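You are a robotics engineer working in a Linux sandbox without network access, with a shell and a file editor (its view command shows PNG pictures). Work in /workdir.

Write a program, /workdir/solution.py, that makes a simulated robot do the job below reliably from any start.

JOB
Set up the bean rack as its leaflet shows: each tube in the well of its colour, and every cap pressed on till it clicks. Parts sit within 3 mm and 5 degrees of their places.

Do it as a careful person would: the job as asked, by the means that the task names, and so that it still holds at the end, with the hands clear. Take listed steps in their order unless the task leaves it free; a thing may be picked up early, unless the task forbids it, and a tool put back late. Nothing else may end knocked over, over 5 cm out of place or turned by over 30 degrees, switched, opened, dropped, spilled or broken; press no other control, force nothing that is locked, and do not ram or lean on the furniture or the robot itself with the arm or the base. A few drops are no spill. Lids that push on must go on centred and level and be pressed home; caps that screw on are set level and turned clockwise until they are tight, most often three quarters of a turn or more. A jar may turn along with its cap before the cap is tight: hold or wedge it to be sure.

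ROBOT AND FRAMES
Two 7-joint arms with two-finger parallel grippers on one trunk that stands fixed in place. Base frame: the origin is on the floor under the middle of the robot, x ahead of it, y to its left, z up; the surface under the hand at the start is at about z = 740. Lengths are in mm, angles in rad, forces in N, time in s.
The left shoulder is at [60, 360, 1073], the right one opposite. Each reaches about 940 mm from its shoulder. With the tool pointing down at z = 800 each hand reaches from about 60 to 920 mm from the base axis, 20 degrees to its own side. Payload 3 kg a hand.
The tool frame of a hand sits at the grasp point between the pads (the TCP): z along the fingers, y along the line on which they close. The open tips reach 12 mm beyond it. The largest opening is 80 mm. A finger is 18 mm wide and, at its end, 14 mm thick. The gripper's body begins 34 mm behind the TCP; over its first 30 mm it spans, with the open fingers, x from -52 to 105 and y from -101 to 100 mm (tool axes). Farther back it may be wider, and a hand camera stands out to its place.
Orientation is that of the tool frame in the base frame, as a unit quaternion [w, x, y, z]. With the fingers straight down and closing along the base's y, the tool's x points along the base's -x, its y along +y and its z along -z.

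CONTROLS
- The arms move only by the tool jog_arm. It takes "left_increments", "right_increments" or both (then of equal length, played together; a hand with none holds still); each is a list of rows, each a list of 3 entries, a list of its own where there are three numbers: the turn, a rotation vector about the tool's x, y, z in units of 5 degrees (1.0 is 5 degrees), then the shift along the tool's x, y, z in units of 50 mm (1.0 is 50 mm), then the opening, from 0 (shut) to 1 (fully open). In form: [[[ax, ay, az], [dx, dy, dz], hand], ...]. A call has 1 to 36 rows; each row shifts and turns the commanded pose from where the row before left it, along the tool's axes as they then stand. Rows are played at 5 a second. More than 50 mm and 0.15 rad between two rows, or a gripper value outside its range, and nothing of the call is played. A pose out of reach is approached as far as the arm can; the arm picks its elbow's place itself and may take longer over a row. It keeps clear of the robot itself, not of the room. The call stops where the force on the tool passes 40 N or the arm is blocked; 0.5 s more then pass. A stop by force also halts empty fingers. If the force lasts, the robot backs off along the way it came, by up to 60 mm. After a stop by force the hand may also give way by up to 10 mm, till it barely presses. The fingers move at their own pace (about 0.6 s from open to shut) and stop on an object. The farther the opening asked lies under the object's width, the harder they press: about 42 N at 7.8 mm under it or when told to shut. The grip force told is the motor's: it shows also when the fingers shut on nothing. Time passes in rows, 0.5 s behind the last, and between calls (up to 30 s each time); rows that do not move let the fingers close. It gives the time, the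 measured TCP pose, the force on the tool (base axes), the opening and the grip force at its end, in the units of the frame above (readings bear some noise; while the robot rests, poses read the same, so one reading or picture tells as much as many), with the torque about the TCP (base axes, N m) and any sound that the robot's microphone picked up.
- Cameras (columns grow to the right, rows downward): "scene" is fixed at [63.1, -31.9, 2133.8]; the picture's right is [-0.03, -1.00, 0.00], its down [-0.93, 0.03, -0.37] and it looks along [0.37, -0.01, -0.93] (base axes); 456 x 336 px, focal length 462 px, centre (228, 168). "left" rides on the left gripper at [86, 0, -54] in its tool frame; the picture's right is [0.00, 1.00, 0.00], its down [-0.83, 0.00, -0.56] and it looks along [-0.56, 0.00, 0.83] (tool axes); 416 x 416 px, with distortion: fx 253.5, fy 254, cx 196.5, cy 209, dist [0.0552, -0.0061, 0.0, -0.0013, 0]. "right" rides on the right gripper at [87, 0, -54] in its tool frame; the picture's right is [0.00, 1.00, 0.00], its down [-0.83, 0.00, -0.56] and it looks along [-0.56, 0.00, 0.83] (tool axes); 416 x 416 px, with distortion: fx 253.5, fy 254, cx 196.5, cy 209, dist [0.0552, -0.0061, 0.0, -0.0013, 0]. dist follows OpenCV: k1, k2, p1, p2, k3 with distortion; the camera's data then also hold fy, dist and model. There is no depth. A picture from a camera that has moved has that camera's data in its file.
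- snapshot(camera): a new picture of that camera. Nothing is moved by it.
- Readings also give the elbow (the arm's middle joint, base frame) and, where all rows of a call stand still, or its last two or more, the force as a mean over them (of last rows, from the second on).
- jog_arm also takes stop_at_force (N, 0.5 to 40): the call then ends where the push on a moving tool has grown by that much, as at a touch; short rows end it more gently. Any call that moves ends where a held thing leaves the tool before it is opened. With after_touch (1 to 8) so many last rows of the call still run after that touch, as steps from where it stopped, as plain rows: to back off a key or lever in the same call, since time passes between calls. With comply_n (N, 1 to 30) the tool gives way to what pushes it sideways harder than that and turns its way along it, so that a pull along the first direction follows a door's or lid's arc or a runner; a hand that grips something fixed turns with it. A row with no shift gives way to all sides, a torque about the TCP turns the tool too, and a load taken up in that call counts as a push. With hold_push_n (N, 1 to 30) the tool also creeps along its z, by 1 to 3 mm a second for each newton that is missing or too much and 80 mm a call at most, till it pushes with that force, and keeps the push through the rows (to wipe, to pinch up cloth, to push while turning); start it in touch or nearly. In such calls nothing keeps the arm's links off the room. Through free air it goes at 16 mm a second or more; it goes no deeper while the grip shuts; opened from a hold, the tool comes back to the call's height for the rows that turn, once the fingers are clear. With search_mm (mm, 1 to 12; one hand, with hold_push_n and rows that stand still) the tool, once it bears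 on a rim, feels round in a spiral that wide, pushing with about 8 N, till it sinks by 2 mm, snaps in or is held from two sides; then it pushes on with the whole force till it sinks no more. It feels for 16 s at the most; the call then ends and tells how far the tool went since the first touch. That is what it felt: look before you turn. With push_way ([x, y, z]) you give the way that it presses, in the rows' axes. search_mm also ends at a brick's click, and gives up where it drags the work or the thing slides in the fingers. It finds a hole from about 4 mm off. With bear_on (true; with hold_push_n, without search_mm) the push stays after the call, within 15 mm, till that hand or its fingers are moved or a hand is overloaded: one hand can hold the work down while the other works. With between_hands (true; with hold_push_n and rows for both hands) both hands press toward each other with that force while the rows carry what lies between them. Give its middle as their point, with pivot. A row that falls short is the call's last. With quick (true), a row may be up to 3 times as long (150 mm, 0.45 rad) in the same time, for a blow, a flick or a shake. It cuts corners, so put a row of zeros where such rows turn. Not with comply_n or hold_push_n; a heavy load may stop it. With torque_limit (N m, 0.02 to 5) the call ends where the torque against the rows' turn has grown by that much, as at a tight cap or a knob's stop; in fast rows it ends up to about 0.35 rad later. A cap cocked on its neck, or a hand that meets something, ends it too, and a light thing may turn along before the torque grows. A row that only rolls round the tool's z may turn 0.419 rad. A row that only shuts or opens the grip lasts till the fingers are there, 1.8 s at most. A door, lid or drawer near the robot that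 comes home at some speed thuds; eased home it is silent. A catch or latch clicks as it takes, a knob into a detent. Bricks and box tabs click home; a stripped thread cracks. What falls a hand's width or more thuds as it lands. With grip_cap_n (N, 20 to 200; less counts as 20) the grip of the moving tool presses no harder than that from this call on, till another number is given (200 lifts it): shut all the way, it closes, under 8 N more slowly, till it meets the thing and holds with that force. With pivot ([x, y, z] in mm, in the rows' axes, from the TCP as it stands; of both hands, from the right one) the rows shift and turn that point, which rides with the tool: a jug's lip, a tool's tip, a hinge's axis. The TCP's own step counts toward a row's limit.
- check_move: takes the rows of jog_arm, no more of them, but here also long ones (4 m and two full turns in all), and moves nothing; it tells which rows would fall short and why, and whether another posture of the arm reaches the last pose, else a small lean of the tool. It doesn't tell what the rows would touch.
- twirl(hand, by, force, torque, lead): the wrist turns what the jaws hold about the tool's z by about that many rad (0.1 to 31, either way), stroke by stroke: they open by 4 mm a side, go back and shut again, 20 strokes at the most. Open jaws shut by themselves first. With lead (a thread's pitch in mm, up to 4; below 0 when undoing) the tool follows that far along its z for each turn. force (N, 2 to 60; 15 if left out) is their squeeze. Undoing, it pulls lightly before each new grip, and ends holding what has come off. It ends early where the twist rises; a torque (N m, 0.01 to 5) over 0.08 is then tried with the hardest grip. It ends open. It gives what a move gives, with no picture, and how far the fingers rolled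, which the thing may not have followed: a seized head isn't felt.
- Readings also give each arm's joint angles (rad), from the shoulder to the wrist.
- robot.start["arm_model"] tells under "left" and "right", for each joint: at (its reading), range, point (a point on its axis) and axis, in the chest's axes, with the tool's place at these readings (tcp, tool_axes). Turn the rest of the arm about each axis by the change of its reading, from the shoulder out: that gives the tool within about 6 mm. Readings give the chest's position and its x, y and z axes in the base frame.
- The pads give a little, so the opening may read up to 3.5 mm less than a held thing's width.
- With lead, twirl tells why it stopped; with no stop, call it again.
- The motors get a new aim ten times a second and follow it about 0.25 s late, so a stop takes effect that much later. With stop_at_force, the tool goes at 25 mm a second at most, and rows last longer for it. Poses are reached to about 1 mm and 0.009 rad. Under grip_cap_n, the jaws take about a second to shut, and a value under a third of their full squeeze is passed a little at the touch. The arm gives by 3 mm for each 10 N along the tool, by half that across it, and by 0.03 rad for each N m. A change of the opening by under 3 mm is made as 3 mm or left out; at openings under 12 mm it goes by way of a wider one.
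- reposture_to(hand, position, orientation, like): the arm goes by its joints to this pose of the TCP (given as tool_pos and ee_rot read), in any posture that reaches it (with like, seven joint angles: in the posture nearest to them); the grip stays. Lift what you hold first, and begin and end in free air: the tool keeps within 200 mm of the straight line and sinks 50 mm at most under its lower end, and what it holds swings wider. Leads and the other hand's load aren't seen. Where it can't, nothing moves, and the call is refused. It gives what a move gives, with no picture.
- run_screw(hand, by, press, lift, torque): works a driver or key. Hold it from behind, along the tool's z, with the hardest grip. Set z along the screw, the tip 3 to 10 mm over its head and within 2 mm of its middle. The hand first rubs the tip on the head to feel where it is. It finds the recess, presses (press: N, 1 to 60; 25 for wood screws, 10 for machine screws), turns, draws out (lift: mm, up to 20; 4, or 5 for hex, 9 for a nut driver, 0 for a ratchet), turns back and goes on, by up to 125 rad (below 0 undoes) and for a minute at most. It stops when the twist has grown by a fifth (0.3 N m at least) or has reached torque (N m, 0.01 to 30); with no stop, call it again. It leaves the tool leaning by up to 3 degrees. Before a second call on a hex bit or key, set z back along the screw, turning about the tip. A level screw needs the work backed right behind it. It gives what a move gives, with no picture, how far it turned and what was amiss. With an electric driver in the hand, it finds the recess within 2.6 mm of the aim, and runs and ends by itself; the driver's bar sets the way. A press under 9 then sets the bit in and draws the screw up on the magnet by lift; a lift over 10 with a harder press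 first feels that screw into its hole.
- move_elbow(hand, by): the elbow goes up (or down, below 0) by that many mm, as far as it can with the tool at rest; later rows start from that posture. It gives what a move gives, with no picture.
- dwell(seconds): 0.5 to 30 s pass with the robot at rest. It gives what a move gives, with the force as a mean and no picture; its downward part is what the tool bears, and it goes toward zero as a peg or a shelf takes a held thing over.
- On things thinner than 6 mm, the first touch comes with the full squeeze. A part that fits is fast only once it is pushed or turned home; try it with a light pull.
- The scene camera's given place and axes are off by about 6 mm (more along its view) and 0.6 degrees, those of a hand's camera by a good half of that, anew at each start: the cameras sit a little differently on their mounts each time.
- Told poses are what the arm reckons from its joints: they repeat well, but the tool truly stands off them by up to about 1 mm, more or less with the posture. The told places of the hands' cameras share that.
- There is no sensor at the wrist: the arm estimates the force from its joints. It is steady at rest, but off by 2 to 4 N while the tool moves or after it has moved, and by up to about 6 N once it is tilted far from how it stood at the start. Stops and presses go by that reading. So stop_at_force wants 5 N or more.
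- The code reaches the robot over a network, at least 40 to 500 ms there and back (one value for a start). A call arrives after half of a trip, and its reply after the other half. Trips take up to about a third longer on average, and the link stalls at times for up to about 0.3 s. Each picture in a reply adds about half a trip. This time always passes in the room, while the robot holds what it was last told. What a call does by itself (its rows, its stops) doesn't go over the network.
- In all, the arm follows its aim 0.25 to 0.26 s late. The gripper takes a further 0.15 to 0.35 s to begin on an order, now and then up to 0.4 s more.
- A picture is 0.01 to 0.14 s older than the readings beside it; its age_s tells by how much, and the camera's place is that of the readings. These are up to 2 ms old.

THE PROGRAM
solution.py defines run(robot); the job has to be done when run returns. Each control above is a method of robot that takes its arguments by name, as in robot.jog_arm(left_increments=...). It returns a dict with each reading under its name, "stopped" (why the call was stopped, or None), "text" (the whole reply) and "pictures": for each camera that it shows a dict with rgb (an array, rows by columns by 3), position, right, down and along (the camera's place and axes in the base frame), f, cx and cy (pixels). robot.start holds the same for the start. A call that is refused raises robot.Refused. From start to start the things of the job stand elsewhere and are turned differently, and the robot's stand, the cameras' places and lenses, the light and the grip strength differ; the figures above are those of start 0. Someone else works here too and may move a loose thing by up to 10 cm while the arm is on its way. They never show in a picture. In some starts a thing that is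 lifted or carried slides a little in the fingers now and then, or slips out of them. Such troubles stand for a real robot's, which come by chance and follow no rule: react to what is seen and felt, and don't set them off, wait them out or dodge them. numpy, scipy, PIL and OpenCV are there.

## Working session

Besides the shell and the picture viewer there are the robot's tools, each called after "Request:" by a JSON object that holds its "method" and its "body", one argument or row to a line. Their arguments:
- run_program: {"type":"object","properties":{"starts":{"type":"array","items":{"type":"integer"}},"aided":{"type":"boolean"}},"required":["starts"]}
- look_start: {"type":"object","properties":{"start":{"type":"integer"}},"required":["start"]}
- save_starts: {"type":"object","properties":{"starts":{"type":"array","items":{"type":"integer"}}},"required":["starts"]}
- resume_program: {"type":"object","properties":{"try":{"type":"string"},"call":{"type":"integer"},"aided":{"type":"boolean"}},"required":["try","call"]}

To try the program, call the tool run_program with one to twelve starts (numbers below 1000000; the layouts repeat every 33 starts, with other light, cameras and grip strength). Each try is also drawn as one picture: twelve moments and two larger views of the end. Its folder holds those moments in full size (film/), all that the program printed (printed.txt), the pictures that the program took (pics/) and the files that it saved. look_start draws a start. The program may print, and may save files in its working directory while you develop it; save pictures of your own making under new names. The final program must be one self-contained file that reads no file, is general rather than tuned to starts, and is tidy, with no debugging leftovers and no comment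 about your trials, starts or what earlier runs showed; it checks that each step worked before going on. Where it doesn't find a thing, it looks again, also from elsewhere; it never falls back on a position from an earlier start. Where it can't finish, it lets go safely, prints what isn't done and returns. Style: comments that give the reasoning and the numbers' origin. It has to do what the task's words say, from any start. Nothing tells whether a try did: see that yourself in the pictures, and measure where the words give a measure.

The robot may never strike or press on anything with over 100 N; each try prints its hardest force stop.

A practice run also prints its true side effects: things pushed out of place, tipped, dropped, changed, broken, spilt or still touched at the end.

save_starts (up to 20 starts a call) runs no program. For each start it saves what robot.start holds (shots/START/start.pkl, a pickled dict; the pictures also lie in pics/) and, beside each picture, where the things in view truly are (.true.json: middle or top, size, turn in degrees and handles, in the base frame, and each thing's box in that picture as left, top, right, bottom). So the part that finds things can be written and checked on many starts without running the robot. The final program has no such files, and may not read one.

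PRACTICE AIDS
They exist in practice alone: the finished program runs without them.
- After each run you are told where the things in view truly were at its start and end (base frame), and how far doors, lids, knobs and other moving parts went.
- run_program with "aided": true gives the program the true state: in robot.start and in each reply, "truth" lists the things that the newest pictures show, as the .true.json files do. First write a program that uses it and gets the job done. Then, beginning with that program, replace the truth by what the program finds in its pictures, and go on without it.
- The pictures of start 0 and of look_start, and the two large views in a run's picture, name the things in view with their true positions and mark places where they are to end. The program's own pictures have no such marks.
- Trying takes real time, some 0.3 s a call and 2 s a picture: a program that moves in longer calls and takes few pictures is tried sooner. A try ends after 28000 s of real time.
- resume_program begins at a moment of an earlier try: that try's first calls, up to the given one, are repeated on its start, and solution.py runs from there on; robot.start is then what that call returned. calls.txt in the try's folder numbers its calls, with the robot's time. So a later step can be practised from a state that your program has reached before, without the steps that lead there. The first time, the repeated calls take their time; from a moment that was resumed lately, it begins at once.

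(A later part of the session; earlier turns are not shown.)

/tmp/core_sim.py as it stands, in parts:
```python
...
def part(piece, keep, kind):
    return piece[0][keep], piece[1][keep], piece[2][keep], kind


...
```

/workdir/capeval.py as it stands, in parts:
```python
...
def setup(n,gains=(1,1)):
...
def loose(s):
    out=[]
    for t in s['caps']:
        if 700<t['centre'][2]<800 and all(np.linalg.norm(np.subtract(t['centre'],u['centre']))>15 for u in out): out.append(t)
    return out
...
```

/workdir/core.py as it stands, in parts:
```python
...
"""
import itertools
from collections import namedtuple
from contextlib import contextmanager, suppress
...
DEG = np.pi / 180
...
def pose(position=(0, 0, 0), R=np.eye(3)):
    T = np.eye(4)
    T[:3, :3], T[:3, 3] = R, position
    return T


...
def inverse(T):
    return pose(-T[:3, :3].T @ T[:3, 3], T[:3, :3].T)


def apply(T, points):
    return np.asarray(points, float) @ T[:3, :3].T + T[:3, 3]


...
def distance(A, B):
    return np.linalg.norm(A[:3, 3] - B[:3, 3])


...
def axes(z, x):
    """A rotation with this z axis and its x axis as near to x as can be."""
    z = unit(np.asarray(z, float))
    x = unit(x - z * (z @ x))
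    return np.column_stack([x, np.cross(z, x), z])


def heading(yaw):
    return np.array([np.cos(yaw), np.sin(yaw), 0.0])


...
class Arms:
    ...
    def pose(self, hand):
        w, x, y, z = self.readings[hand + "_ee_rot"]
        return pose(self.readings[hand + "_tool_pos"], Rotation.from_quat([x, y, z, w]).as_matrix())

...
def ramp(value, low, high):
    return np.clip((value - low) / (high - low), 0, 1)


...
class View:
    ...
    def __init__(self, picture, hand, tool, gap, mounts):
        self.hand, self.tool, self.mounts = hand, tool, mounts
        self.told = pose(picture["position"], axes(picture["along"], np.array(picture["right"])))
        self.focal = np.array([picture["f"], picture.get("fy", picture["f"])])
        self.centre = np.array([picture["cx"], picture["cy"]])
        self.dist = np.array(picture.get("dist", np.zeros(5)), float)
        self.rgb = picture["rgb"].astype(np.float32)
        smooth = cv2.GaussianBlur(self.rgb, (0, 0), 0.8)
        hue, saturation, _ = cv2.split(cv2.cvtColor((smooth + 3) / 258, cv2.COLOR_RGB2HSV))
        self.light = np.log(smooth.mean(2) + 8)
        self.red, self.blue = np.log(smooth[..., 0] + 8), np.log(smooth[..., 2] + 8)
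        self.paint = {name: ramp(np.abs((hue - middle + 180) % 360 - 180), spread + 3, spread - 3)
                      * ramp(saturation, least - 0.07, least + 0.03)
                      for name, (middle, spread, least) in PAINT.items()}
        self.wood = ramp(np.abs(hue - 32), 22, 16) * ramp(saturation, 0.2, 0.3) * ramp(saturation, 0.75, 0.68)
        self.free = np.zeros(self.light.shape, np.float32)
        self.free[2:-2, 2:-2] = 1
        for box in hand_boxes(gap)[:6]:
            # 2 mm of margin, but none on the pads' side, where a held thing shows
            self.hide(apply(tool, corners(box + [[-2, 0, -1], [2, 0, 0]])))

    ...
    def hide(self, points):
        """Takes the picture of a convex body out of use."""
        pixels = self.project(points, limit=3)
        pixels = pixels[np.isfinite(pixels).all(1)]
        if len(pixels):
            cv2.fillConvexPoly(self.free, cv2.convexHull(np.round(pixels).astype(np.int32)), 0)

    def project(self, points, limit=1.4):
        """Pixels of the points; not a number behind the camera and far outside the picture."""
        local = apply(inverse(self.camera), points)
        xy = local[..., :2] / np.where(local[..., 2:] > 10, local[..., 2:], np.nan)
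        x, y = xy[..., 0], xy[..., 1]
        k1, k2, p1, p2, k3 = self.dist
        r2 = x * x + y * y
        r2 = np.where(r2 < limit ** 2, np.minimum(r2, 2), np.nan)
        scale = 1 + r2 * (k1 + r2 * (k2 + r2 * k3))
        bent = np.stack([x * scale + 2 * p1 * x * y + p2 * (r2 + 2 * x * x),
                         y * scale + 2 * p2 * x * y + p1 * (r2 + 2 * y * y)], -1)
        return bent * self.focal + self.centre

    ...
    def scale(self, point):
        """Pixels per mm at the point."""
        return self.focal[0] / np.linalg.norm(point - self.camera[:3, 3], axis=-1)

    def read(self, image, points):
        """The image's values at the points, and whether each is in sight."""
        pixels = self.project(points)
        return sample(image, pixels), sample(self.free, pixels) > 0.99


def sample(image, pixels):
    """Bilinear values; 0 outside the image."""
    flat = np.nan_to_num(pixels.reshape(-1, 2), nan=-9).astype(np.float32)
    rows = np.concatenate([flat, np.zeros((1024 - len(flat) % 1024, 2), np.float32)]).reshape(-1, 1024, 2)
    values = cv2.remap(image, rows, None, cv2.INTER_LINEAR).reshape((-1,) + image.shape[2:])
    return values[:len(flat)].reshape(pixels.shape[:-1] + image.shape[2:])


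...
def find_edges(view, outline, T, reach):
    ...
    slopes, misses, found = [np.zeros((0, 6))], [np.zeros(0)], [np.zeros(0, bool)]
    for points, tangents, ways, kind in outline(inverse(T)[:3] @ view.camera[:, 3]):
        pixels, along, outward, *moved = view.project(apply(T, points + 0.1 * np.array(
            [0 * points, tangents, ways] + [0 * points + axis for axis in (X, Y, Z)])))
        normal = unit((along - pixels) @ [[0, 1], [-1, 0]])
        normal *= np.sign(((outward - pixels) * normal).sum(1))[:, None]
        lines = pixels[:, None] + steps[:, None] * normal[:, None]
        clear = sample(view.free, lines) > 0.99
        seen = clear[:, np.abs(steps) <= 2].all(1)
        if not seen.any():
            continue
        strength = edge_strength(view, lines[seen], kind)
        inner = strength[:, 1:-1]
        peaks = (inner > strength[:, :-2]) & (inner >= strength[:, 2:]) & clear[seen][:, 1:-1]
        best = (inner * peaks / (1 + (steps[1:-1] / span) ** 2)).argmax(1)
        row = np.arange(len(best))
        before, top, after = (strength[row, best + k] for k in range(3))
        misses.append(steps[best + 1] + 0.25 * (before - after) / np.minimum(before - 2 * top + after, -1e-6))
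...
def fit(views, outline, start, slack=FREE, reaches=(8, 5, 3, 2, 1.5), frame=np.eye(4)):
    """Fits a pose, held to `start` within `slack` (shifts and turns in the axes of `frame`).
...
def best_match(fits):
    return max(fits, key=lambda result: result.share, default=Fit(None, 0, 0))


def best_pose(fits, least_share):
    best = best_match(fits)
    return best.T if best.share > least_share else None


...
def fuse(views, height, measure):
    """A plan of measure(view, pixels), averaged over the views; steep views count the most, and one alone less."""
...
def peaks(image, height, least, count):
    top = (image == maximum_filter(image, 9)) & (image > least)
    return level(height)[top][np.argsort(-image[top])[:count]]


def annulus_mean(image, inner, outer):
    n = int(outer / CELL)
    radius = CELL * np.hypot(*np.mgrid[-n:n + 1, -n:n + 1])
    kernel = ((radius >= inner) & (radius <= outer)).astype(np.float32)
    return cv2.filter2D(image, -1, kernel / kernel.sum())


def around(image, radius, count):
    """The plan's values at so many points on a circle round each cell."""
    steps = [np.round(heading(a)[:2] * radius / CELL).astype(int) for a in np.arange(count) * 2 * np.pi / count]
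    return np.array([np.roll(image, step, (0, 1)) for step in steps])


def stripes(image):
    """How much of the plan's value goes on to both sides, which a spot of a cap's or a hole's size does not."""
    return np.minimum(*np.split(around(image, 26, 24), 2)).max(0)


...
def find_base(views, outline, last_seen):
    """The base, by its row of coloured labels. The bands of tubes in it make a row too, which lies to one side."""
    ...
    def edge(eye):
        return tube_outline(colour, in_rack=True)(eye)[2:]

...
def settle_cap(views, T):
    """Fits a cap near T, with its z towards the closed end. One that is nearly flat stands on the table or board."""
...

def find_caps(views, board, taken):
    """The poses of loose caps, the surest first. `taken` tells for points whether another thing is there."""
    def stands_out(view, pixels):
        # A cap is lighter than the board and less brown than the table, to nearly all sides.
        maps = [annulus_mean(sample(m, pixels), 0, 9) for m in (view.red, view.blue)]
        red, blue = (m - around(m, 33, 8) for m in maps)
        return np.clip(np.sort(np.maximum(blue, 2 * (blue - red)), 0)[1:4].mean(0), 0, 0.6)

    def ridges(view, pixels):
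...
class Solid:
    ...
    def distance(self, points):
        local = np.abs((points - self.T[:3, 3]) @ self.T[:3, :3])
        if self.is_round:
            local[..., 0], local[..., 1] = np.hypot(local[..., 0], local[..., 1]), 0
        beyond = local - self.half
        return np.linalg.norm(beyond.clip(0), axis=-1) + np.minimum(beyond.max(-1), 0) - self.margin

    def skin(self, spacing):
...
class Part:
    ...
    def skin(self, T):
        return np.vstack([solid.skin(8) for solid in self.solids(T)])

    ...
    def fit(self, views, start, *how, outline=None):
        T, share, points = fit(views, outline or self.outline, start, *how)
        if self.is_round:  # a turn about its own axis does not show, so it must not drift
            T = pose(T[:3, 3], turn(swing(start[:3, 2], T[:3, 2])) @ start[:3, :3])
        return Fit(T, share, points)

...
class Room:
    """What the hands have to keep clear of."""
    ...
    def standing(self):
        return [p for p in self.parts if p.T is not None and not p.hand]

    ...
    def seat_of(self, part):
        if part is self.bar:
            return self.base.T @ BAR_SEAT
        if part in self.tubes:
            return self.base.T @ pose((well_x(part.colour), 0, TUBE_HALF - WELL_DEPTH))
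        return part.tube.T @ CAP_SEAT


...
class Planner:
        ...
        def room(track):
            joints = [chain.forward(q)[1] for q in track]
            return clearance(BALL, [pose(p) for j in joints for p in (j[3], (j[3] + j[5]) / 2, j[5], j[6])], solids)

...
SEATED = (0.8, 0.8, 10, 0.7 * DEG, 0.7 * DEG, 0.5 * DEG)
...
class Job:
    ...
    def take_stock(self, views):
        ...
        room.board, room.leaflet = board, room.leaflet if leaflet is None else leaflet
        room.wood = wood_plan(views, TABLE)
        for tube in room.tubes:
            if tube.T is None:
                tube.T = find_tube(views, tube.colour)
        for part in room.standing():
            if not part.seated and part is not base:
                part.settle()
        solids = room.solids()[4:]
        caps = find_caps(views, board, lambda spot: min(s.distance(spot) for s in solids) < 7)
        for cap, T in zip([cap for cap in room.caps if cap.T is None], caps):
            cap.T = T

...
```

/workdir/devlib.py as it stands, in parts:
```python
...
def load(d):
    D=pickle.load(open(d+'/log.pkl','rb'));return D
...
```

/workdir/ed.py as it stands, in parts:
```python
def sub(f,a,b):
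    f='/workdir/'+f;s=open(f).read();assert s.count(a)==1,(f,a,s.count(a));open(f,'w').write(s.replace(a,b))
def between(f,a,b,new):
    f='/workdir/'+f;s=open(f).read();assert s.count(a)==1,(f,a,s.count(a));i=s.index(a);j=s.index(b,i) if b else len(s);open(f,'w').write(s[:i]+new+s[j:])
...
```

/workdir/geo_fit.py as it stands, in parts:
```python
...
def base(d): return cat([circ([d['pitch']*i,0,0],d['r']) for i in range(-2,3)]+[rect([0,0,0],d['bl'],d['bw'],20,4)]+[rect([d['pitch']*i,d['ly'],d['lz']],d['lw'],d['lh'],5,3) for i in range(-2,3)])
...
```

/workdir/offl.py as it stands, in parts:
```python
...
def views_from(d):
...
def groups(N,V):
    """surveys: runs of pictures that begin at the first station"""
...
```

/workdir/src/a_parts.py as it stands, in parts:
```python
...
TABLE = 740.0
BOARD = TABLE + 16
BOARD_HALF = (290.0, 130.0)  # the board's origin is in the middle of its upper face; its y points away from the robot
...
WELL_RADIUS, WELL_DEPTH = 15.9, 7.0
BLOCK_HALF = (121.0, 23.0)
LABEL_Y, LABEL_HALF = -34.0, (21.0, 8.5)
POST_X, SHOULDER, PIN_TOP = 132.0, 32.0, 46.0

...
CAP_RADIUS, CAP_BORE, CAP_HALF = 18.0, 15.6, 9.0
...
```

View /workdir/m.png

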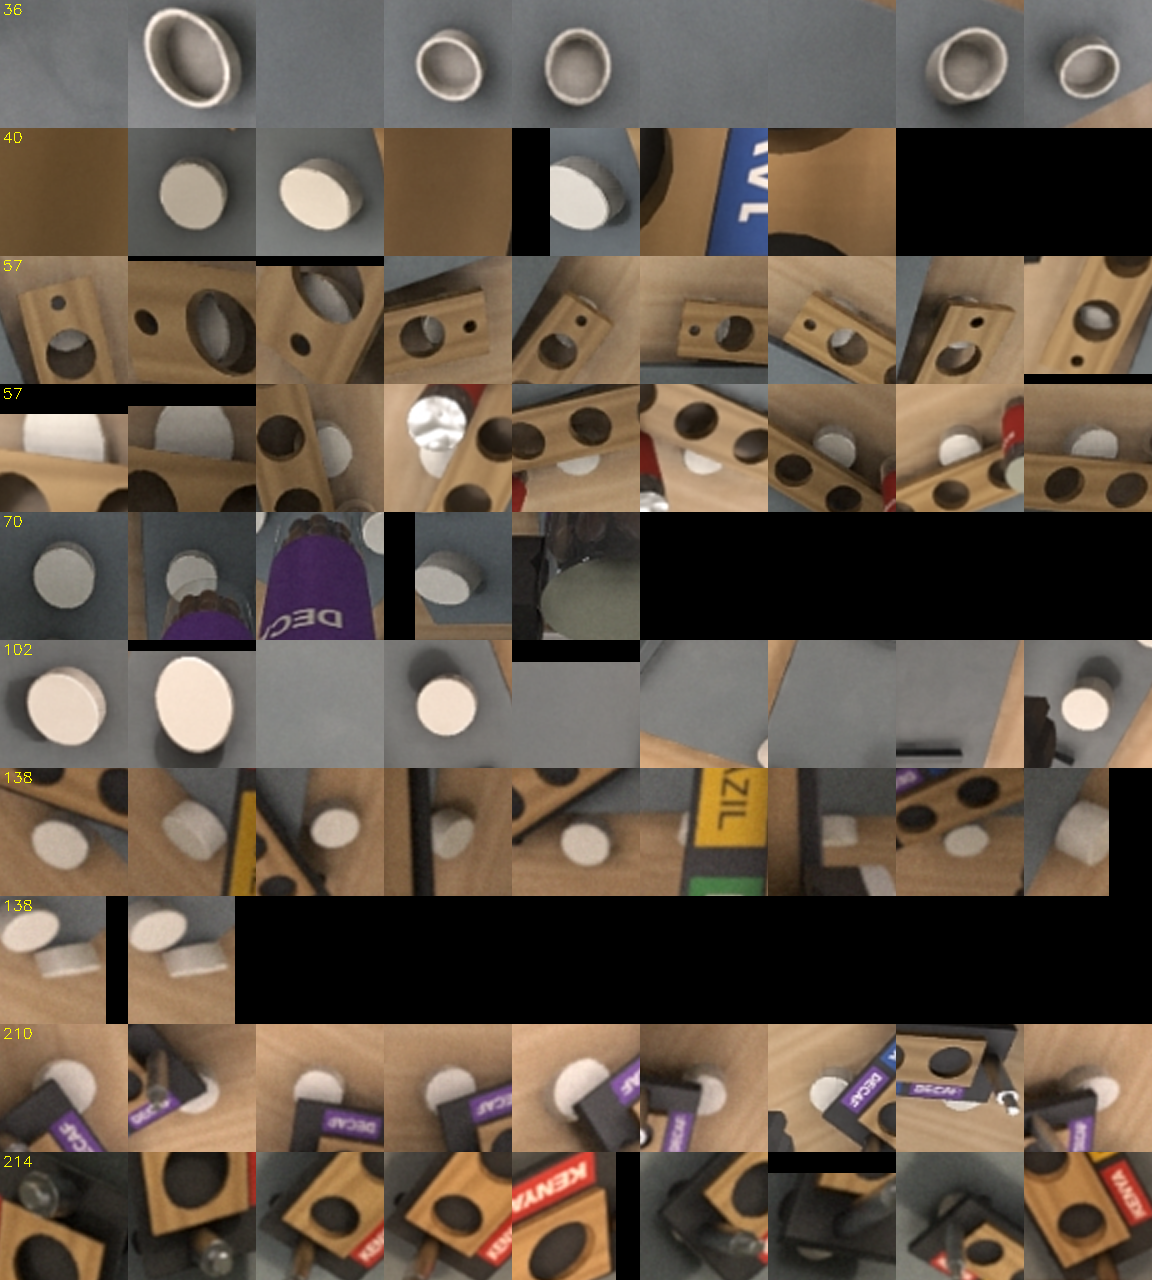

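```bash
cd /workdir && time OMP_NUM_THREADS=1 python3 capeval.py 2.1,2.1 s8 old22 && time OMP_NUM_THREADS=1 python3 capeval.py 1,2.1 s8 old12
```

```text
surveys 30 caps 138 {'miss': 49, 'off': 2, 'false': 2} cpu 4.7
surveys 30 caps 138 {'miss': 40, 'off': 1, 'false': 2} cpu 5.3
real	1m18.340s
user	2m29.254s
sys	0m0.781s

real	1m27.181s
user	2m47.497s
sys	0m0.949s
```

```bash
cd /workdir && cat > t45.py <<'E'
from offl import *
# adds surveys of the unaided run of 1012 to the cap set
N,V,get,m=views_from('runs/028_start1012');G=groups(N,V)
m.update(pickle.load(open('m1012.pkl','rb')))
for k,g in enumerate((3,4,5,9)):
    ns=G[g][0]+G[g][1];vs=[get(n) for n in ns];r=Room();r.base.T=find_base(vs,rack_outline,None);r.base.seated=True
    for p in [r.bar]+r.tubes: p.T=r.seat_of(p);p.seated=True
    for p in r.caps:
        f=p.fit(vs,r.seat_of(p),SEATED);p.seated=f.share>.55;p.T=r.seat_of(p) if p.seated else None
    print(g,r.base.T[:3,3],[p.seated for p in r.caps])
    views=[]
    for n,v in zip(ns,vs):
        p,h,f=V[n];views.append(dict(hand=h,picture=dict(p,rgb=cv2.imencode('.png',cv2.imread(f)[...,::-1])[1]),tool=v.tool,gap=80))
    s=dict(d='runs/028_start1012',k=g,views=views,mounts=dict(m),parts={x.name:(x.T,x.hand,x.grip,x.seated) for x in r.parts},
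           caps=[dict(centre=[720,117,765],tilt=0),dict(centre=[476,-43,758],tilt=135)])
    pickle.dump(s,open(f'capset/{237+k:03}.pkl','wb'))
E
OMP_NUM_THREADS=1 python3 t45.py; OMP_NUM_THREADS=1 python3 capeval.py 1,1 237,238,239,240 x v
```

```text
3 [ 439.4 -149.8  757.1] [np.True_, np.True_, np.True_, np.False_, np.False_]
4 [ 439.7 -146.7  757.5] [np.True_, np.True_, np.True_, np.False_, np.False_]
5 [ 439.4 -148.7  757.5] [np.True_, np.True_, np.True_, np.False_, np.False_]
9 [ 441.  -140.2  758.6] [np.True_, np.True_, np.True_, np.False_, np.False_]
surveys 4 caps 8 {'miss': 8} cpu 8.2
237 028_start1012 3 miss [720, 117, 765] 0
237 028_start1012 3 miss [476, -43, 758] 135
```

```bash
cd /workdir && cp -r src bak/src_final_b && cat ed.py && sed -i 's/find_base(vs,rack_outline,None)/find_base(vs,rack_outline,pose((441,-140,759),turn(Z*-89*DEG)))/' t45.py && OMP_NUM_THREADS=1 python3 t45.py && grep -n "\.red\|\.blue\|\.light" src/*.py | cut -c1-150
```

```text
def sub(f,a,b):
    f='/workdir/'+f;s=open(f).read();assert s.count(a)==1,(f,a,s.count(a));open(f,'w').write(s.replace(a,b))
def between(f,a,b,new):
    f='/workdir/'+f;s=open(f).read();assert s.count(a)==1,(f,a,s.count(a));i=s.index(a);j=s.index(b,i) if b else len(s);open(f,'w').write(s[:i]+new+s[j:])
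A,B,C,D,E,F,G=['src/'+n+'.py' for n in 'a_head b_arms c_vision d_find e_room f_plan g_job'.split()]
3 [ 441.6 -140.2  758.7] [np.True_, np.True_, np.True_, np.False_, np.False_]
4 [ 441.5 -140.1  758.7] [np.True_, np.True_, np.True_, np.False_, np.False_]
5 [ 441.6 -140.2  758.8] [np.True_, np.True_, np.True_, np.False_, np.False_]
9 [ 441.5 -140.2  758.7] [np.True_, np.True_, np.True_, np.False_, np.False_]
src/c_vision.py:24:        self.light = np.log(smooth.mean(2) + 8)
src/c_vision.py:25:        self.red, self.blue = np.log(smooth[..., 0] + 8), np.log(smooth[..., 2] + 8)
src/c_vision.py:30:        self.free = np.zeros(self.light.shape, np.float32)
src/d_find.py:126:        light = sample(view.light, pixels)
src/d_find.py:180:            levels.append(view.read(view.red, np.array(probes)))
src/d_find.py:190:    end = view.read(view.light, apply(T, np.vstack([ring(radius, TUBE_HALF)[0] for radius in (3, 6, 9, 11)])))[0]
src/d_find.py:192:    beans = view.read(view.light, apply(T, wall[0][faces(wall, inverse(T)[:3] @ view.camera[:, 3])]))[0]
src/d_find.py:253:        light, seen = view.read(view.light, apply(T, [ring(r, np.sign(facing) * CAP_HALF)[0] for r in radii]))
src/d_find.py:281:        maps = [annulus_mean(sample(m, pixels), 0, 9) for m in (view.red, view.blue)]
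src/d_find.py:286:        thin = cv2.morphologyEx(view.light, cv2.MORPH_TOPHAT, np.ones((7, 7)))
```

```bash
cd /workdir && cat > e1.py <<'E'
from ed import *
sub(C,"""        self.paint = {name""","""        self.glare = ramp(smooth.min(2), 235, 254)  # 1 where the picture is blown out
        self.paint = {name""")
sub(C,"""        seen = clear[:, np.abs(steps) <= 2].all(1)
""","""        seen = clear[:, np.abs(steps) <= 2].all(1) & (sample(view.glare, lines).min(1) < 0.9)
""")
sub(C,"""    def project(self, points, limit=1.4):""","""    def without(self, bodies):
        \"\"\"A copy with these convex bodies out of use.\"\"\"
        view = copy.copy(self)
        view.free = self.free.copy()
        for points in bodies:
            view.hide(points)
        return view

    def project(self, points, limit=1.4):""")
sub(A,"import itertools\n","import copy\nimport itertools\n")
between(D,"def find_caps(views, board, taken):",None,'''def cap_spots(views, height):
    """Places on the plan where a cap may be: three lists, each with the likeliest first."""
    def stands_out(view, pixels):
        # A cap is lighter than the board and less brown than the table, to nearly all sides. What is blown out is
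        # lighter than it reads.
        maps = [annulus_mean(sample(m + 0.4 * view.glare, pixels), 0, 9) for m in (view.red, view.blue)]
        red, blue = (m - around(m, 33, 8) for m in maps)
        return np.clip(np.sort(np.maximum(blue, 2 * (blue - red)), 0)[1:4].mean(0), 0, 0.6)

    def ridges(view, pixels):
        thin = cv2.morphologyEx(view.light + 0.4 * view.glare, cv2.MORPH_TOPHAT, np.ones((7, 7)))
        return sample(cv2.dilate(np.minimum(thin, 0.4), np.ones((3, 3))), pixels)

    blobs = fuse(views, height, stands_out)
    blobs = annulus_mean(np.sort(around(blobs, 7, 8), 0)[1] - 0.7 * stripes(blobs), 0, 5)  # a cap fills a disc
    spots = [peaks(blobs, height, 0.05, 60)]
    for support in (TABLE, BOARD):  # of one that is upside down, just the thin rim may stand out
        rings = np.sort(around(fuse(views, support + 2 * CAP_HALF, ridges), (CAP_RADIUS + CAP_BORE) / 2, 16), 0)[3]
        spots.append(peaks(rings, height, 0.08, 30))
    return spots


def beyond_edge(slab, half, spot):
    """How far the spot lies outside a rectangle in the frame `slab`, and the way out over its nearest edge."""
    local = apply(inverse(slab), spot)[:2]
    k = (np.abs(local) - half).argmax()
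    return abs(local[k]) - half[k], slab[:3, k] * np.sign(local[k])


def find_caps(views, room):
    """The poses of loose caps, the surest first."""
    def taken(point):  # a tube's end passes for a cap that stands against it
        return any(solid.distance(point) < (7 if solid.is_round else 0) for solid in solids)

    solids, found = room.solids()[4:], []
    skins = [solid.skin(8) for part in room.standing() for solid in part.solids()]
    clear = [view.without(skin[skin[:, 2] > BOARD + 22] for skin in skins) for view in views]  # taller things hide caps
    height = TABLE + 20  # between the tops of caps on the table and the middles of those on the board
    for spots, count in zip(cap_spots(clear if VARIANT else views, height), (16, 4, 4)):
        for spot in [spot for spot in spots if not taken(spot)][:count]:
            if any(np.linalg.norm(cap.T[:2, 3] - spot[:2]) < 20 for cap in found):
                continue
            near = [v for v in clear if v.scale(spot) > 0.45 and v.read(v.free, spot)[1]]
            edges = [beyond_edge(room.board, BOARD_HALF, spot), beyond_edge(room.base.T @ PLATE, PLATE_HALF, spot)]
            guesses = [pose(spot + Z * (support + CAP_HALF - height)) for support, possible in
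                       ((BOARD, edges[0][0] < 8), (TABLE, edges[0][0] > 8)) if possible]
            guesses += [pose(spot, axes(Z + 0.7 * out, out)) for beyond, out in edges if abs(beyond) < 30]  # leaning
            results = [settle_cap(near, T) for T in guesses if near]
            if best_pose(results, 0.7) is None:  # or on its side
                middle = spot + Z * (guesses[0][2, 3] + CAP_HALF - height)
                results += [settle_cap(near, pose(middle, axes(heading(a), Z)))
                            for a in np.arange(0, 180, 45) * DEG if near]
            cap = best_match(results)
            if cap.share > 0.68 and cap.points > 60 and cap.T[2, 3] < BOARD + 35 and not taken(cap.T[:3, 3]):
                found.append(cap)
    poses = [cap.T for cap in sorted(found, key=lambda cap: -cap.share)]
    return [T for k, T in enumerate(poses) if all(distance(T, other) > 25 for other in poses[:k])]


import os
VARIANT=int(os.environ.get('V',0))
''')
sub('src/a_parts.py',"BLOCK_HALF = (121.0, 23.0)\n","BLOCK_HALF = (121.0, 23.0)\nPLATE, PLATE_HALF = pose((0, -8, -WELL_DEPTH)), (143.0, 38.0)  # the middle of the upper face of the plate under it\n")
between(G,"        solids = room.solids()[4:]\n        caps","            cap.T = T","""        for cap, T in zip([cap for cap in room.caps if cap.T is None], find_caps(views, room)):
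""")
E
python3 e1.py && sed -i "s/    if hasattr(core,'Room').*/    return core.find_caps(vs,r)/" capeval.py && export OMP_NUM_THREADS=1 && for v in 0 1; do V=$v python3 capeval.py 1,1 237,238,239,240 x v; V=$v python3 capeval.py 2.1,2.1 s8 n22_$v; done
```

```text
surveys 4 caps 8 {'miss': 2} cpu 8.5
237 028_start1012 3 miss [720, 117, 765] 0
surveys 31 caps 140 {'miss': 20, 'off': 4, 'extra': 1, 'false': 2} cpu 5.2
surveys 4 caps 8 {'miss': 2} cpu 8.0
237 028_start1012 3 miss [720, 117, 765] 0
surveys 31 caps 140 {'miss': 17, 'off': 5, 'false': 2} cpu 5.6
```

```bash
cd /workdir && cat > t46.py <<'E'
from capeval import *
g=tuple(map(float,sys.argv[1].split(',')));R=pickle.load(open(f'ce_{sys.argv[2]}.pkl','rb'))
def diag(n):
    out=[];s,vs,r=setup(n,g);log=[];_sc=core.settle_cap;_cs=core.cap_spots;sp=[]
    def sc(v,T): x=_sc(v,T);log.append((x,len(v)));return x
    def cs(*a): sp[:]=_cs(*a);return sp
    core.settle_cap,core.cap_spots=sc,cs;core.find_caps(vs,r);core.settle_cap,core.cap_spots=_sc,_cs
    for x in R[n][3]:
        if x[0] in('miss','off'):
            P=np.array(x[1]);ranks=[[k for k,p in enumerate(l) if np.linalg.norm(p[:2]-P[:2])<18][:1] for l in sp]
            f=max([y for y in log if np.linalg.norm(y[0].T[:3,3]-P)<20],key=lambda y:y[0].share,default=None)
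            out.append(f"{n} {x} ranks {ranks} fit "+(f"{f[0].share:.2f} n{f[0].points} views {f[1]} d{f[0].T[:3,3]-P} z{f[0].T[2,2]:.1f}" if f else 'none'))
    return out
with mp.Pool(2) as P:
    for o in P.map(diag,[n for n,v in R.items() if v and any(x[0] in('miss','off') for x in v[3])]): print(*o,sep='\n')
E
export OMP_NUM_THREADS=1; V=1 python3 t46.py 1,1 x; V=1 python3 t46.py 2.1,2.1 n22_1
```

```text
237 ('miss', [720, 117, 765], 0) ranks [[29], [], []] fit none
239 ('miss', [720, 117, 765], 0) ranks [[22], [], []] fit none
0 ('miss', [682.0, -238.0, 765.0], 0) ranks [[5], [], []] fit 0.64 n328 views 7 d[-0.2 -0.7  5.4] z0.7
0 ('miss', [675.0, -169.0, 765.0], 0) ranks [[6], [], []] fit 0.65 n395 views 7 d[-1.5 -0.1  0. ] z1.0
24 ('off', [869.0, 45.0, 749.0], 180, np.float64(0.5), 0) ranks [[17], [0], []] fit 0.72 n273 views 5 d[-0.  -0.5  0. ] z1.0
32 ('off', [869.0, 45.0, 749.0], 180, np.float64(0.2), 0) ranks [[17], [0], []] fit 0.76 n268 views 5 d[0.1 0.1 0. ] z1.0
40 ('miss', [664.0, -279.0, 765.0], 0) ranks [[23], [], []] fit none
40 ('miss', [532.0, -266.0, 765.0], 0) ranks [[], [], []] fit none
40 ('miss', [497.0, -23.0, 758.0], 35) ranks [[16], [], []] fit 0.54 n479 views 10 d[-0.1  0.8 -0.1] z0.8
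40 ('miss', [586.0, -186.0, 765.0], 0) ranks [[22], [], []] fit 0.38 n392 views 7 d[ 1.2 -0.8  0. ] z1.0
40 ('miss', [660.0, -81.0, 765.0], 0) ranks [[6], [], []] fit 0.57 n505 views 9 d[0.2 0.5 0. ] z1.0
40 ('miss', [654.0, -366.0, 749.0], 0) ranks [[29], [], []] fit none
48 ('off', [688.0, -391.0, 749.0], 180, np.float64(4.5), 6) ranks [[8], [1], [1]] fit 0.81 n178 views 3 d[0.3 1.3 4.3] z1.0
88 ('miss', [465.0, -33.0, 749.0], 180) ranks [[43], [1], []] fit 0.67 n474 views 9 d[-1.9 -0.4  0. ] z-1.0
104 ('off', [713.0, -105.0, 765.0], 0, np.float64(7.6), 36) ranks [[19], [], []] fit 0.71 n238 views 7 d[ 2.5  1.1 -7. ] z0.8
104 ('miss', [835.0, -175.0, 765.0], 0) ranks [[4], [], []] fit 0.65 n202 views 4 d[-2.3 -0.5  2.5] z0.6
104 ('miss', [631.0, -115.0, 765.0], 0) ranks [[15], [], []] fit 0.65 n272 views 10 d[ 0.4  0.8 -6.9] z0.8
136 ('miss', [604.0, -230.0, 765.0], 0) ranks [[25], [], []] fit none
144 ('miss', [515.0, -1.0, 749.0], 180) ranks [[18], [0], []] fit 0.67 n571 views 10 d[ 0.2 -0.4  0. ] z-1.0
168 ('off', [699.0, -327.0, 765.0], 0, np.float64(5.2), 5) ranks [[7], [], []] fit 0.74 n226 views 4 d[-1.8 -1.9  4.6] z1.0
200 ('miss', [713.0, -101.0, 765.0], 0) ranks [[52], [], []] fit none
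200 ('miss', [637.0, -80.0, 765.0], 0) ranks [[55], [], []] fit none
216 ('miss', [456.0, -253.0, 749.0], 180) ranks [[], [17], []] fit 0.66 n334 views 6 d[0.2 0.2 0. ] z1.0
240 ('miss', [720, 117, 765], 0) ranks [[], [], []] fit none
```

```bash
cd /workdir && cat > t47.py <<'E'
from capeval import *
import inspect
code=inspect.getsource(core.find_caps).replace('(16, 4, 4)','(60, 10, 10)').replace("            if cap.share > 0.68","            ALL.append((cap,count,taken(cap.T[:3,3]) if cap.T is not None else True))\n            if cap.share > 0.68")
exec(code,core.__dict__)
def one(a):
    n,g=a;s,vs,r=setup(n,g);core.ALL=[]
    if r.board is None or r.base.T is None or not loose(s): return []
    t=time.process_time();core.find_caps(vs,r);t=time.process_time()-t;out=[]
    for k,(c,cnt,tk) in enumerate(core.ALL):
        if tk or c.points<=60 or c.T[2,3]>BOARD+35: continue
        d=min(np.linalg.norm(c.T[:3,3]-u['centre']) for u in s['caps'])
        out.append((n,g,k,round(c.share,2),c.points,round(d),c.T[:3,3].round(),round(c.T[2,2],1),round(t)))
    return out
jobs=[(n,(1,1)) for n in list(range(1,237,7))+[237,239]]+[(n,(2.1,2.1)) for n in range(0,241,16)]
with mp.Pool(2) as P: O=sum(P.map(one,jobs,chunksize=1),[])
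pickle.dump(O,open('t47.pkl','wb'));print('cpu',np.mean([o[-1] for o in O]))
for o in sorted([o for o in O if o[5]>20 and o[3]>.57],key=lambda o:-o[3])[:45]: print(*o)
E
export OMP_NUM_THREADS=1; V=1 timeout 570 python3 t47.py
```

```text
cpu 14.199901039089559
29 (1, 1) 20 0.79 76 506 [172. 194. 757.] -0.2 22
237 (1, 1) 31 0.72 71 560 [220. 455. 743.] 0.4 25
169 (1, 1) 17 0.68 104 315 [ 561. -537.  758.] 0.8 7
239 (1, 1) 31 0.68 71 559 [223. 455. 738.] 0.3 25
78 (1, 1) 40 0.67 120 208 [ 730. -450.  762.] -0.5 12
50 (1, 1) 19 0.66 103 205 [ 562. -552.  745.] 0.8 7
148 (1, 1) 16 0.66 119 233 [ 564. -531.  758.] 0.8 9
239 (1, 1) 14 0.66 73 543 [ 547. -581.  758.] -0.8 25
160 (2.1, 2.1) 30 0.66 132 213 [ 769. -407.  756.] -0.4 12
22 (1, 1) 19 0.65 119 525 [273. 304. 756.] -0.2 10
237 (1, 1) 16 0.65 113 542 [ 548. -580.  758.] -0.8 25
224 (2.1, 2.1) 40 0.65 101 247 [ 711. -517.  758.] -0.5 12
0 (2.1, 2.1) 36 0.64 148 119 [ 536. -392.  769.] -0.4 12
80 (2.1, 2.1) 29 0.64 118 207 [ 730. -450.  761.] -0.5 9
176 (2.1, 2.1) 34 0.63 116 197 [ 684. -480.  751.] 0.7 10
99 (1, 1) 37 0.62 76 246 [ 619. -498.  773.] -0.5 13
192 (2.1, 2.1) 36 0.62 101 186 [ 710. -517.  759.] -0.5 13
240 (2.1, 2.1) 42 0.62 172 222 [ 412. -254.  734.] 0.2 16
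106 (1, 1) 59 0.61 71 326 [ 989. -412.  755.] 0.2 16
169 (1, 1) 19 0.61 80 244 [ 708. -519.  760.] -0.5 7
176 (1, 1) 7 0.61 120 226 [ 760. -487.  758.] 0.8 9
176 (1, 1) 23 0.61 119 527 [272. 305. 750.] -0.2 9
208 (2.1, 2.1) 21 0.61 129 105 [ 712. -385.  741.] 1.0 9
43 (1, 1) 28 0.6 119 477 [734. 410. 758.] 0.9 18
169 (1, 1) 27 0.6 82 248 [ 678. -517.  758.] -0.8 7
80 (2.1, 2.1) 28 0.6 65 382 [340. 463. 766.] 0.0 9
144 (2.1, 2.1) 10 0.6 116 192 [ 684. -480.  750.] 0.7 10
50 (1, 1) 35 0.59 86 108 [ 657. -493.  767.] -0.3 7
176 (1, 1) 39 0.59 119 330 [ 274. -349.  758.] -0.2 9
232 (1, 1) 30 0.59 169 292 [ 245. -314.  737.] 0.8 20
112 (2.1, 2.1) 17 0.59 100 320 [ 539. -552.  746.] 0.1 16
1 (1, 1) 38 0.58 148 119 [ 532. -394.  767.] -0.4 8
169 (1, 1) 25 0.58 81 244 [ 707. -519.  760.] -0.5 7
176 (1, 1) 42 0.58 118 225 [ 774. -478.  760.] -0.2 9
48 (2.1, 2.1) 12 0.58 359 50 [752. -31. 758.] 0.8 12
48 (2.1, 2.1) 32 0.58 119 194 [ 534. -508.  758.] 0.8 12
80 (2.1, 2.1) 27 0.58 118 232 [ 756. -465.  758.] 0.8 9
```

```bash
cd /workdir && cat > t48.py <<'E'
import pickle,numpy as np
O=pickle.load(open('t47.pkl','rb'))
sc=lambda o:(o[3]-.5)*o[4]**.5
for g in ((1,1),(2.1,2.1)):
    best={}
    for o in O:
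        if o[1]==g and o[5]<=12:
            k=(o[0],)+tuple(np.round(o[6][:2]/40));best[k]=max(best.get(k,o),o,key=sc)
    t=sorted(best.values(),key=sc);print(g,len(t),[(round(sc(o),1),o[3],o[4],o[5]) for o in t[:12]])
    f=sorted([o for o in O if o[1]==g and o[5]>20],key=sc)[::-1];print('  false',[(round(sc(o),1),o[3],o[4],o[5]) for o in f[:10]])
E
python3 t48.py | sed 's/np.float64//g'
```

```text
(1, 1) 150 [((-0.8), (0.47), 753, 2), ((2.5), (0.61), 520, 0), ((4.2), (0.75), 284, 2), ((4.5), (0.72), 413, 1), ((4.7), (0.93), 118, 1), ((5.2), (0.85), 225, 2), ((5.9), (0.77), 470, 1), ((6.4), (0.88), 281, 1), ((6.4), (0.92), 235, 1), ((6.5), (0.89), 279, 2), ((6.7), (0.85), 371, 1), ((6.8), (0.9), 289, 1)]
  false [((2.5), (0.79), 76, 506), ((1.9), (0.67), 120, 208), ((1.9), (0.72), 71, 560), ((1.8), (0.68), 104, 315), ((1.7), (0.66), 119, 233), ((1.6), (0.65), 119, 525), ((1.6), (0.66), 103, 205), ((1.6), (0.65), 113, 542), ((1.5), (0.68), 71, 559), ((1.4), (0.57), 388, 106)]
(2.1, 2.1) 66 [((2.5), (0.64), 328, 5), ((3.0), (0.65), 395, 1), ((3.3), (0.69), 304, 1), ((3.3), (0.73), 209, 1), ((3.4), (0.72), 239, 1), ((3.4), (0.73), 219, 1), ((4.1), (0.67), 571, 0), ((4.1), (0.81), 178, 5), ((4.1), (0.69), 474, 1), ((4.3), (0.76), 268, 0), ((4.3), (0.71), 413, 0), ((4.6), (0.71), 482, 1)]
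  false [((1.8), (0.66), 132, 213), ((1.7), (0.64), 148, 119), ((1.6), (0.62), 172, 222), ((1.5), (0.64), 118, 207), ((1.5), (0.58), 359, 50), ((1.5), (0.65), 101, 247), ((1.4), (0.63), 116, 197), ((1.2), (0.61), 129, 105), ((1.2), (0.62), 101, 186), ((1.1), (0.6), 116, 192)]
```

```bash
cd /workdir && cat > e2.py <<'E'
from ed import *
sub(D,'''"""Places on the plan where a cap may be: three lists, each with the likeliest first."""''','''"""Places on the plan where a cap may be, the likeliest first."""''')
sub(D,"    spots = [peaks(blobs, height, 0.05, 60)]\n","    ranked = list(enumerate(peaks(blobs, height, 0.05, 70)))\n")
sub(D,"""        spots.append(peaks(rings, height, 0.08, 30))
    return spots
""","""        ranked += [(3 * rank, spot) for rank, spot in enumerate(peaks(rings, height, 0.08, 20))]
    return [spot for _, spot in sorted(ranked, key=lambda entry: entry[0])]
""")
between(D,"def find_caps(views, room):","\n\nimport os",'''def cap_near(views, spot, room):
    """The best fit of a cap at this spot of the plan: standing, leaning on the board or the base, or on its side."""
    edges = [beyond_edge(room.board, BOARD_HALF, spot), beyond_edge(room.base.T @ PLATE, PLATE_HALF, spot)]
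    foot = np.r_[spot[:2], BOARD if edges[0][0] < 8 else TABLE]
    guesses = [pose(foot + Z * CAP_HALF)]
    guesses += [pose(spot, axes(Z + 0.7 * way, way)) for beyond, way in edges if abs(beyond) < 30]
    results = [settle_cap(views, T) for T in guesses]
    if best_pose(results, 0.7) is None:
        results += [settle_cap(views, pose(foot + Z * CAP_RADIUS, axes(heading(a), Z)))
                    for a in np.arange(0, 180, 45) * DEG]
    return best_match(results)


def sureness(cap):
    """Half of an outline may lie on edges by chance, and more if little of it shows. Caps mostly get over 4."""
    return (cap.share - 0.5) * np.sqrt(cap.points)


def find_caps(views, room, wanted):
    """The poses of loose caps, the surest first. The search ends once it is sure of as many as are wanted."""
    def taken(point):  # a tube's end passes for a cap that stands against it
        return any(solid.distance(point) < (7 if solid.is_round else 0) for solid in solids)

    solids, found = room.solids()[4:], []
    skins = [solid.skin(8) for part in room.standing() for solid in part.solids()]
    tall = [skin[skin[:, 2] > BOARD + 22] for skin in skins]  # what stands higher than a cap may hide one
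    raw, views = views, [view.without(tall) for view in views]
    for spot in cap_spots(views if VARIANT else raw, TABLE + 20):  # between the tops of caps on the table and the middles of others
        sure = [cap.T for cap in found if sureness(cap) > 4]
        if len(sure) >= wanted:
            break
        near = [view for view in views if view.scale(spot) > 0.45 and view.read(view.free, spot)[1]]
        if not near or taken(spot) or any(np.linalg.norm(T[:2, 3] - spot[:2]) < 20 for T in sure):
            continue
        cap = cap_near(near, spot, room)
        if sureness(cap) > 2.2 and cap.points > 60 and cap.T[2, 3] < BOARD + 35 and not taken(cap.T[:3, 3]):
            found = sorted(found + [cap], key=sureness, reverse=True)
            found = [cap for k, cap in enumerate(found) if all(distance(cap.T, other.T) > 25 for other in found[:k])]
    return [cap.T for cap in found]
''')
sub(G,"""        for cap, T in zip([cap for cap in room.caps if cap.T is None], find_caps(views, room)):
""","""        missing = [cap for cap in room.caps if cap.T is None]
        for cap, T in zip(missing, find_caps(views, room, len(missing))):
""")
E
python3 e2.py && sed -i "s/    return core.find_caps(vs,r)/    return core.find_caps(vs,r,sum(not c.seated and not c.hand for c in r.caps))/" capeval.py && sed -i 's/core.find_caps(vs,r);/call(vs,r);/; s/for l in sp\]/for l in [sp]]/' t46.py && export OMP_NUM_THREADS=1 && for v in 0 1; do V=$v python3 capeval.py 1,1 237,238,239,240 x v; V=$v python3 capeval.py 2.1,2.1 s8 n22_$v v; done
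```

```text
surveys 4 caps 8 {} cpu 7.3
surveys 31 caps 140 {'off': 8, 'miss': 8, 'false': 2} cpu 7.1
0 016_start0 0 off [682.0, -238.0, 765.0] 0 5.5 47
24 016_start4 2 off [869.0, 45.0, 749.0] 180 0.5 0
40 017_start68 1 miss [664.0, -279.0, 765.0] 0
40 017_start68 1 miss [532.0, -266.0, 765.0] 0
40 017_start68 1 miss [497.0, -23.0, 758.0] 35
40 017_start68 1 miss [586.0, -186.0, 765.0] 0
40 017_start68 1 miss [660.0, -81.0, 765.0] 0
40 017_start68 1 miss [654.0, -366.0, 749.0] 0
48 017_start71 0 off [688.0, -391.0, 749.0] 180 4.5 6
104 018_start88 0 off [713.0, -105.0, 765.0] 0 7.6 36
104 018_start88 0 miss [835.0, -175.0, 765.0] 0
104 018_start88 0 off [631.0, -115.0, 765.0] 0 6.9 35
128 019_start93 3 false [506.0, -231.0, 749.0] -1.0
128 019_start93 3 false [605.0, -148.0, 760.0] 0.0
168 020_start130 0 off [699.0, -327.0, 765.0] 0 5.2 5
216 026_start137 1 off [456.0, -253.0, 749.0] 180 0.3 0
240 028_start1012 9 miss [720, 117, 765] 0
surveys 4 caps 8 {'extra': 1} cpu 7.7
surveys 31 caps 140 {'off': 8, 'miss': 8, 'false': 2, 'extra': 1} cpu 6.8
0 016_start0 0 off [682.0, -238.0, 765.0] 0 5.5 47
24 016_start4 2 off [869.0, 45.0, 749.0] 180 0.5 0
40 017_start68 1 miss [664.0, -279.0, 765.0] 0
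40 017_start68 1 miss [532.0, -266.0, 765.0] 0
40 017_start68 1 miss [497.0, -23.0, 758.0] 35
40 017_start68 1 miss [586.0, -186.0, 765.0] 0
40 017_start68 1 miss [660.0, -81.0, 765.0] 0
40 017_start68 1 miss [654.0, -366.0, 749.0] 0
48 017_start71 0 off [688.0, -391.0, 749.0] 180 4.5 6
104 018_start88 0 off [713.0, -105.0, 765.0] 0 7.6 36
104 018_start88 0 miss [835.0, -175.0, 765.0] 0
104 018_start88 0 off [631.0, -115.0, 765.0] 0 6.9 35
128 019_start93 3 false [506.0, -231.0, 749.0] -1.0
128 019_start93 3 false [605.0, -148.0, 760.0] 0.0
168 020_start130 0 off [699.0, -327.0, 765.0] 0 5.2 5
216 026_start137 1 off [456.0, -253.0, 749.0] 180 0.3 0
240 028_start1012 9 miss [720, 117, 765] 0
```

```bash
cd /workdir && cat > t49.py <<'E'
import glob,cv2,numpy as np,os
out=[]
for d in sorted(glob.glob('runs/0[012]*_start*')):
    r=[]
    for h in ('left','right'):
        fs=sorted(glob.glob(d+f'/pics/*_{h}.png'))[1:8]
        if len(fs)<7: break
        r.append(np.mean([np.median(cv2.imread(f)[...,1]) for f in fs]))
    if len(r)==2: out.append((d[5:],*np.round(r)))
v=np.array([o[1:] for o in out]);print(np.percentile(v,[0,1,5,25,50,75,95,99,100]))
print([o for o in sorted(out,key=lambda o:-max(o[1:]))[:8]]);print([o for o in sorted(out,key=lambda o:min(o[1:]))[:6]])
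E
python3 t49.py | sed 's/np.float64//g'; python3 -c "
import cv2,numpy as np,glob
d='/workdir/runs/028_start1012/pics/'
fs=[d+'000_left.png',d+'000_right.png']+sorted(glob.glob(d+'*_left.png'))[1:3]+sorted(glob.glob(d+'*_right.png'))[1:3]
cv2.imwrite('/workdir/m.png',np.hstack([cv2.resize(cv2.imread(f),(260,260)) for f in fs]))"
```

```text
[ 73.    80.63  88.15 102.   114.   126.   142.   151.11 248.  ]
[('028_start1012', (248.0), (128.0)), ('018_start88', (148.0), (167.0)), ('021_start142', (128.0), (153.0)), ('016_start4', (150.0), (129.0)), ('017_start75', (108.0), (146.0)), ('022_start120', (145.0), (144.0)), ('021_start108', (144.0), (132.0)), ('022_start117', (144.0), (106.0))]
[('007_start35', (73.0), (86.0)), ('017_start74', (80.0), (100.0)), ('028_start1006', (80.0), (100.0)), ('007_start41', (81.0), (92.0)), ('017_start73', (81.0), (92.0)), ('026_start150', (81.0), (104.0))]
```

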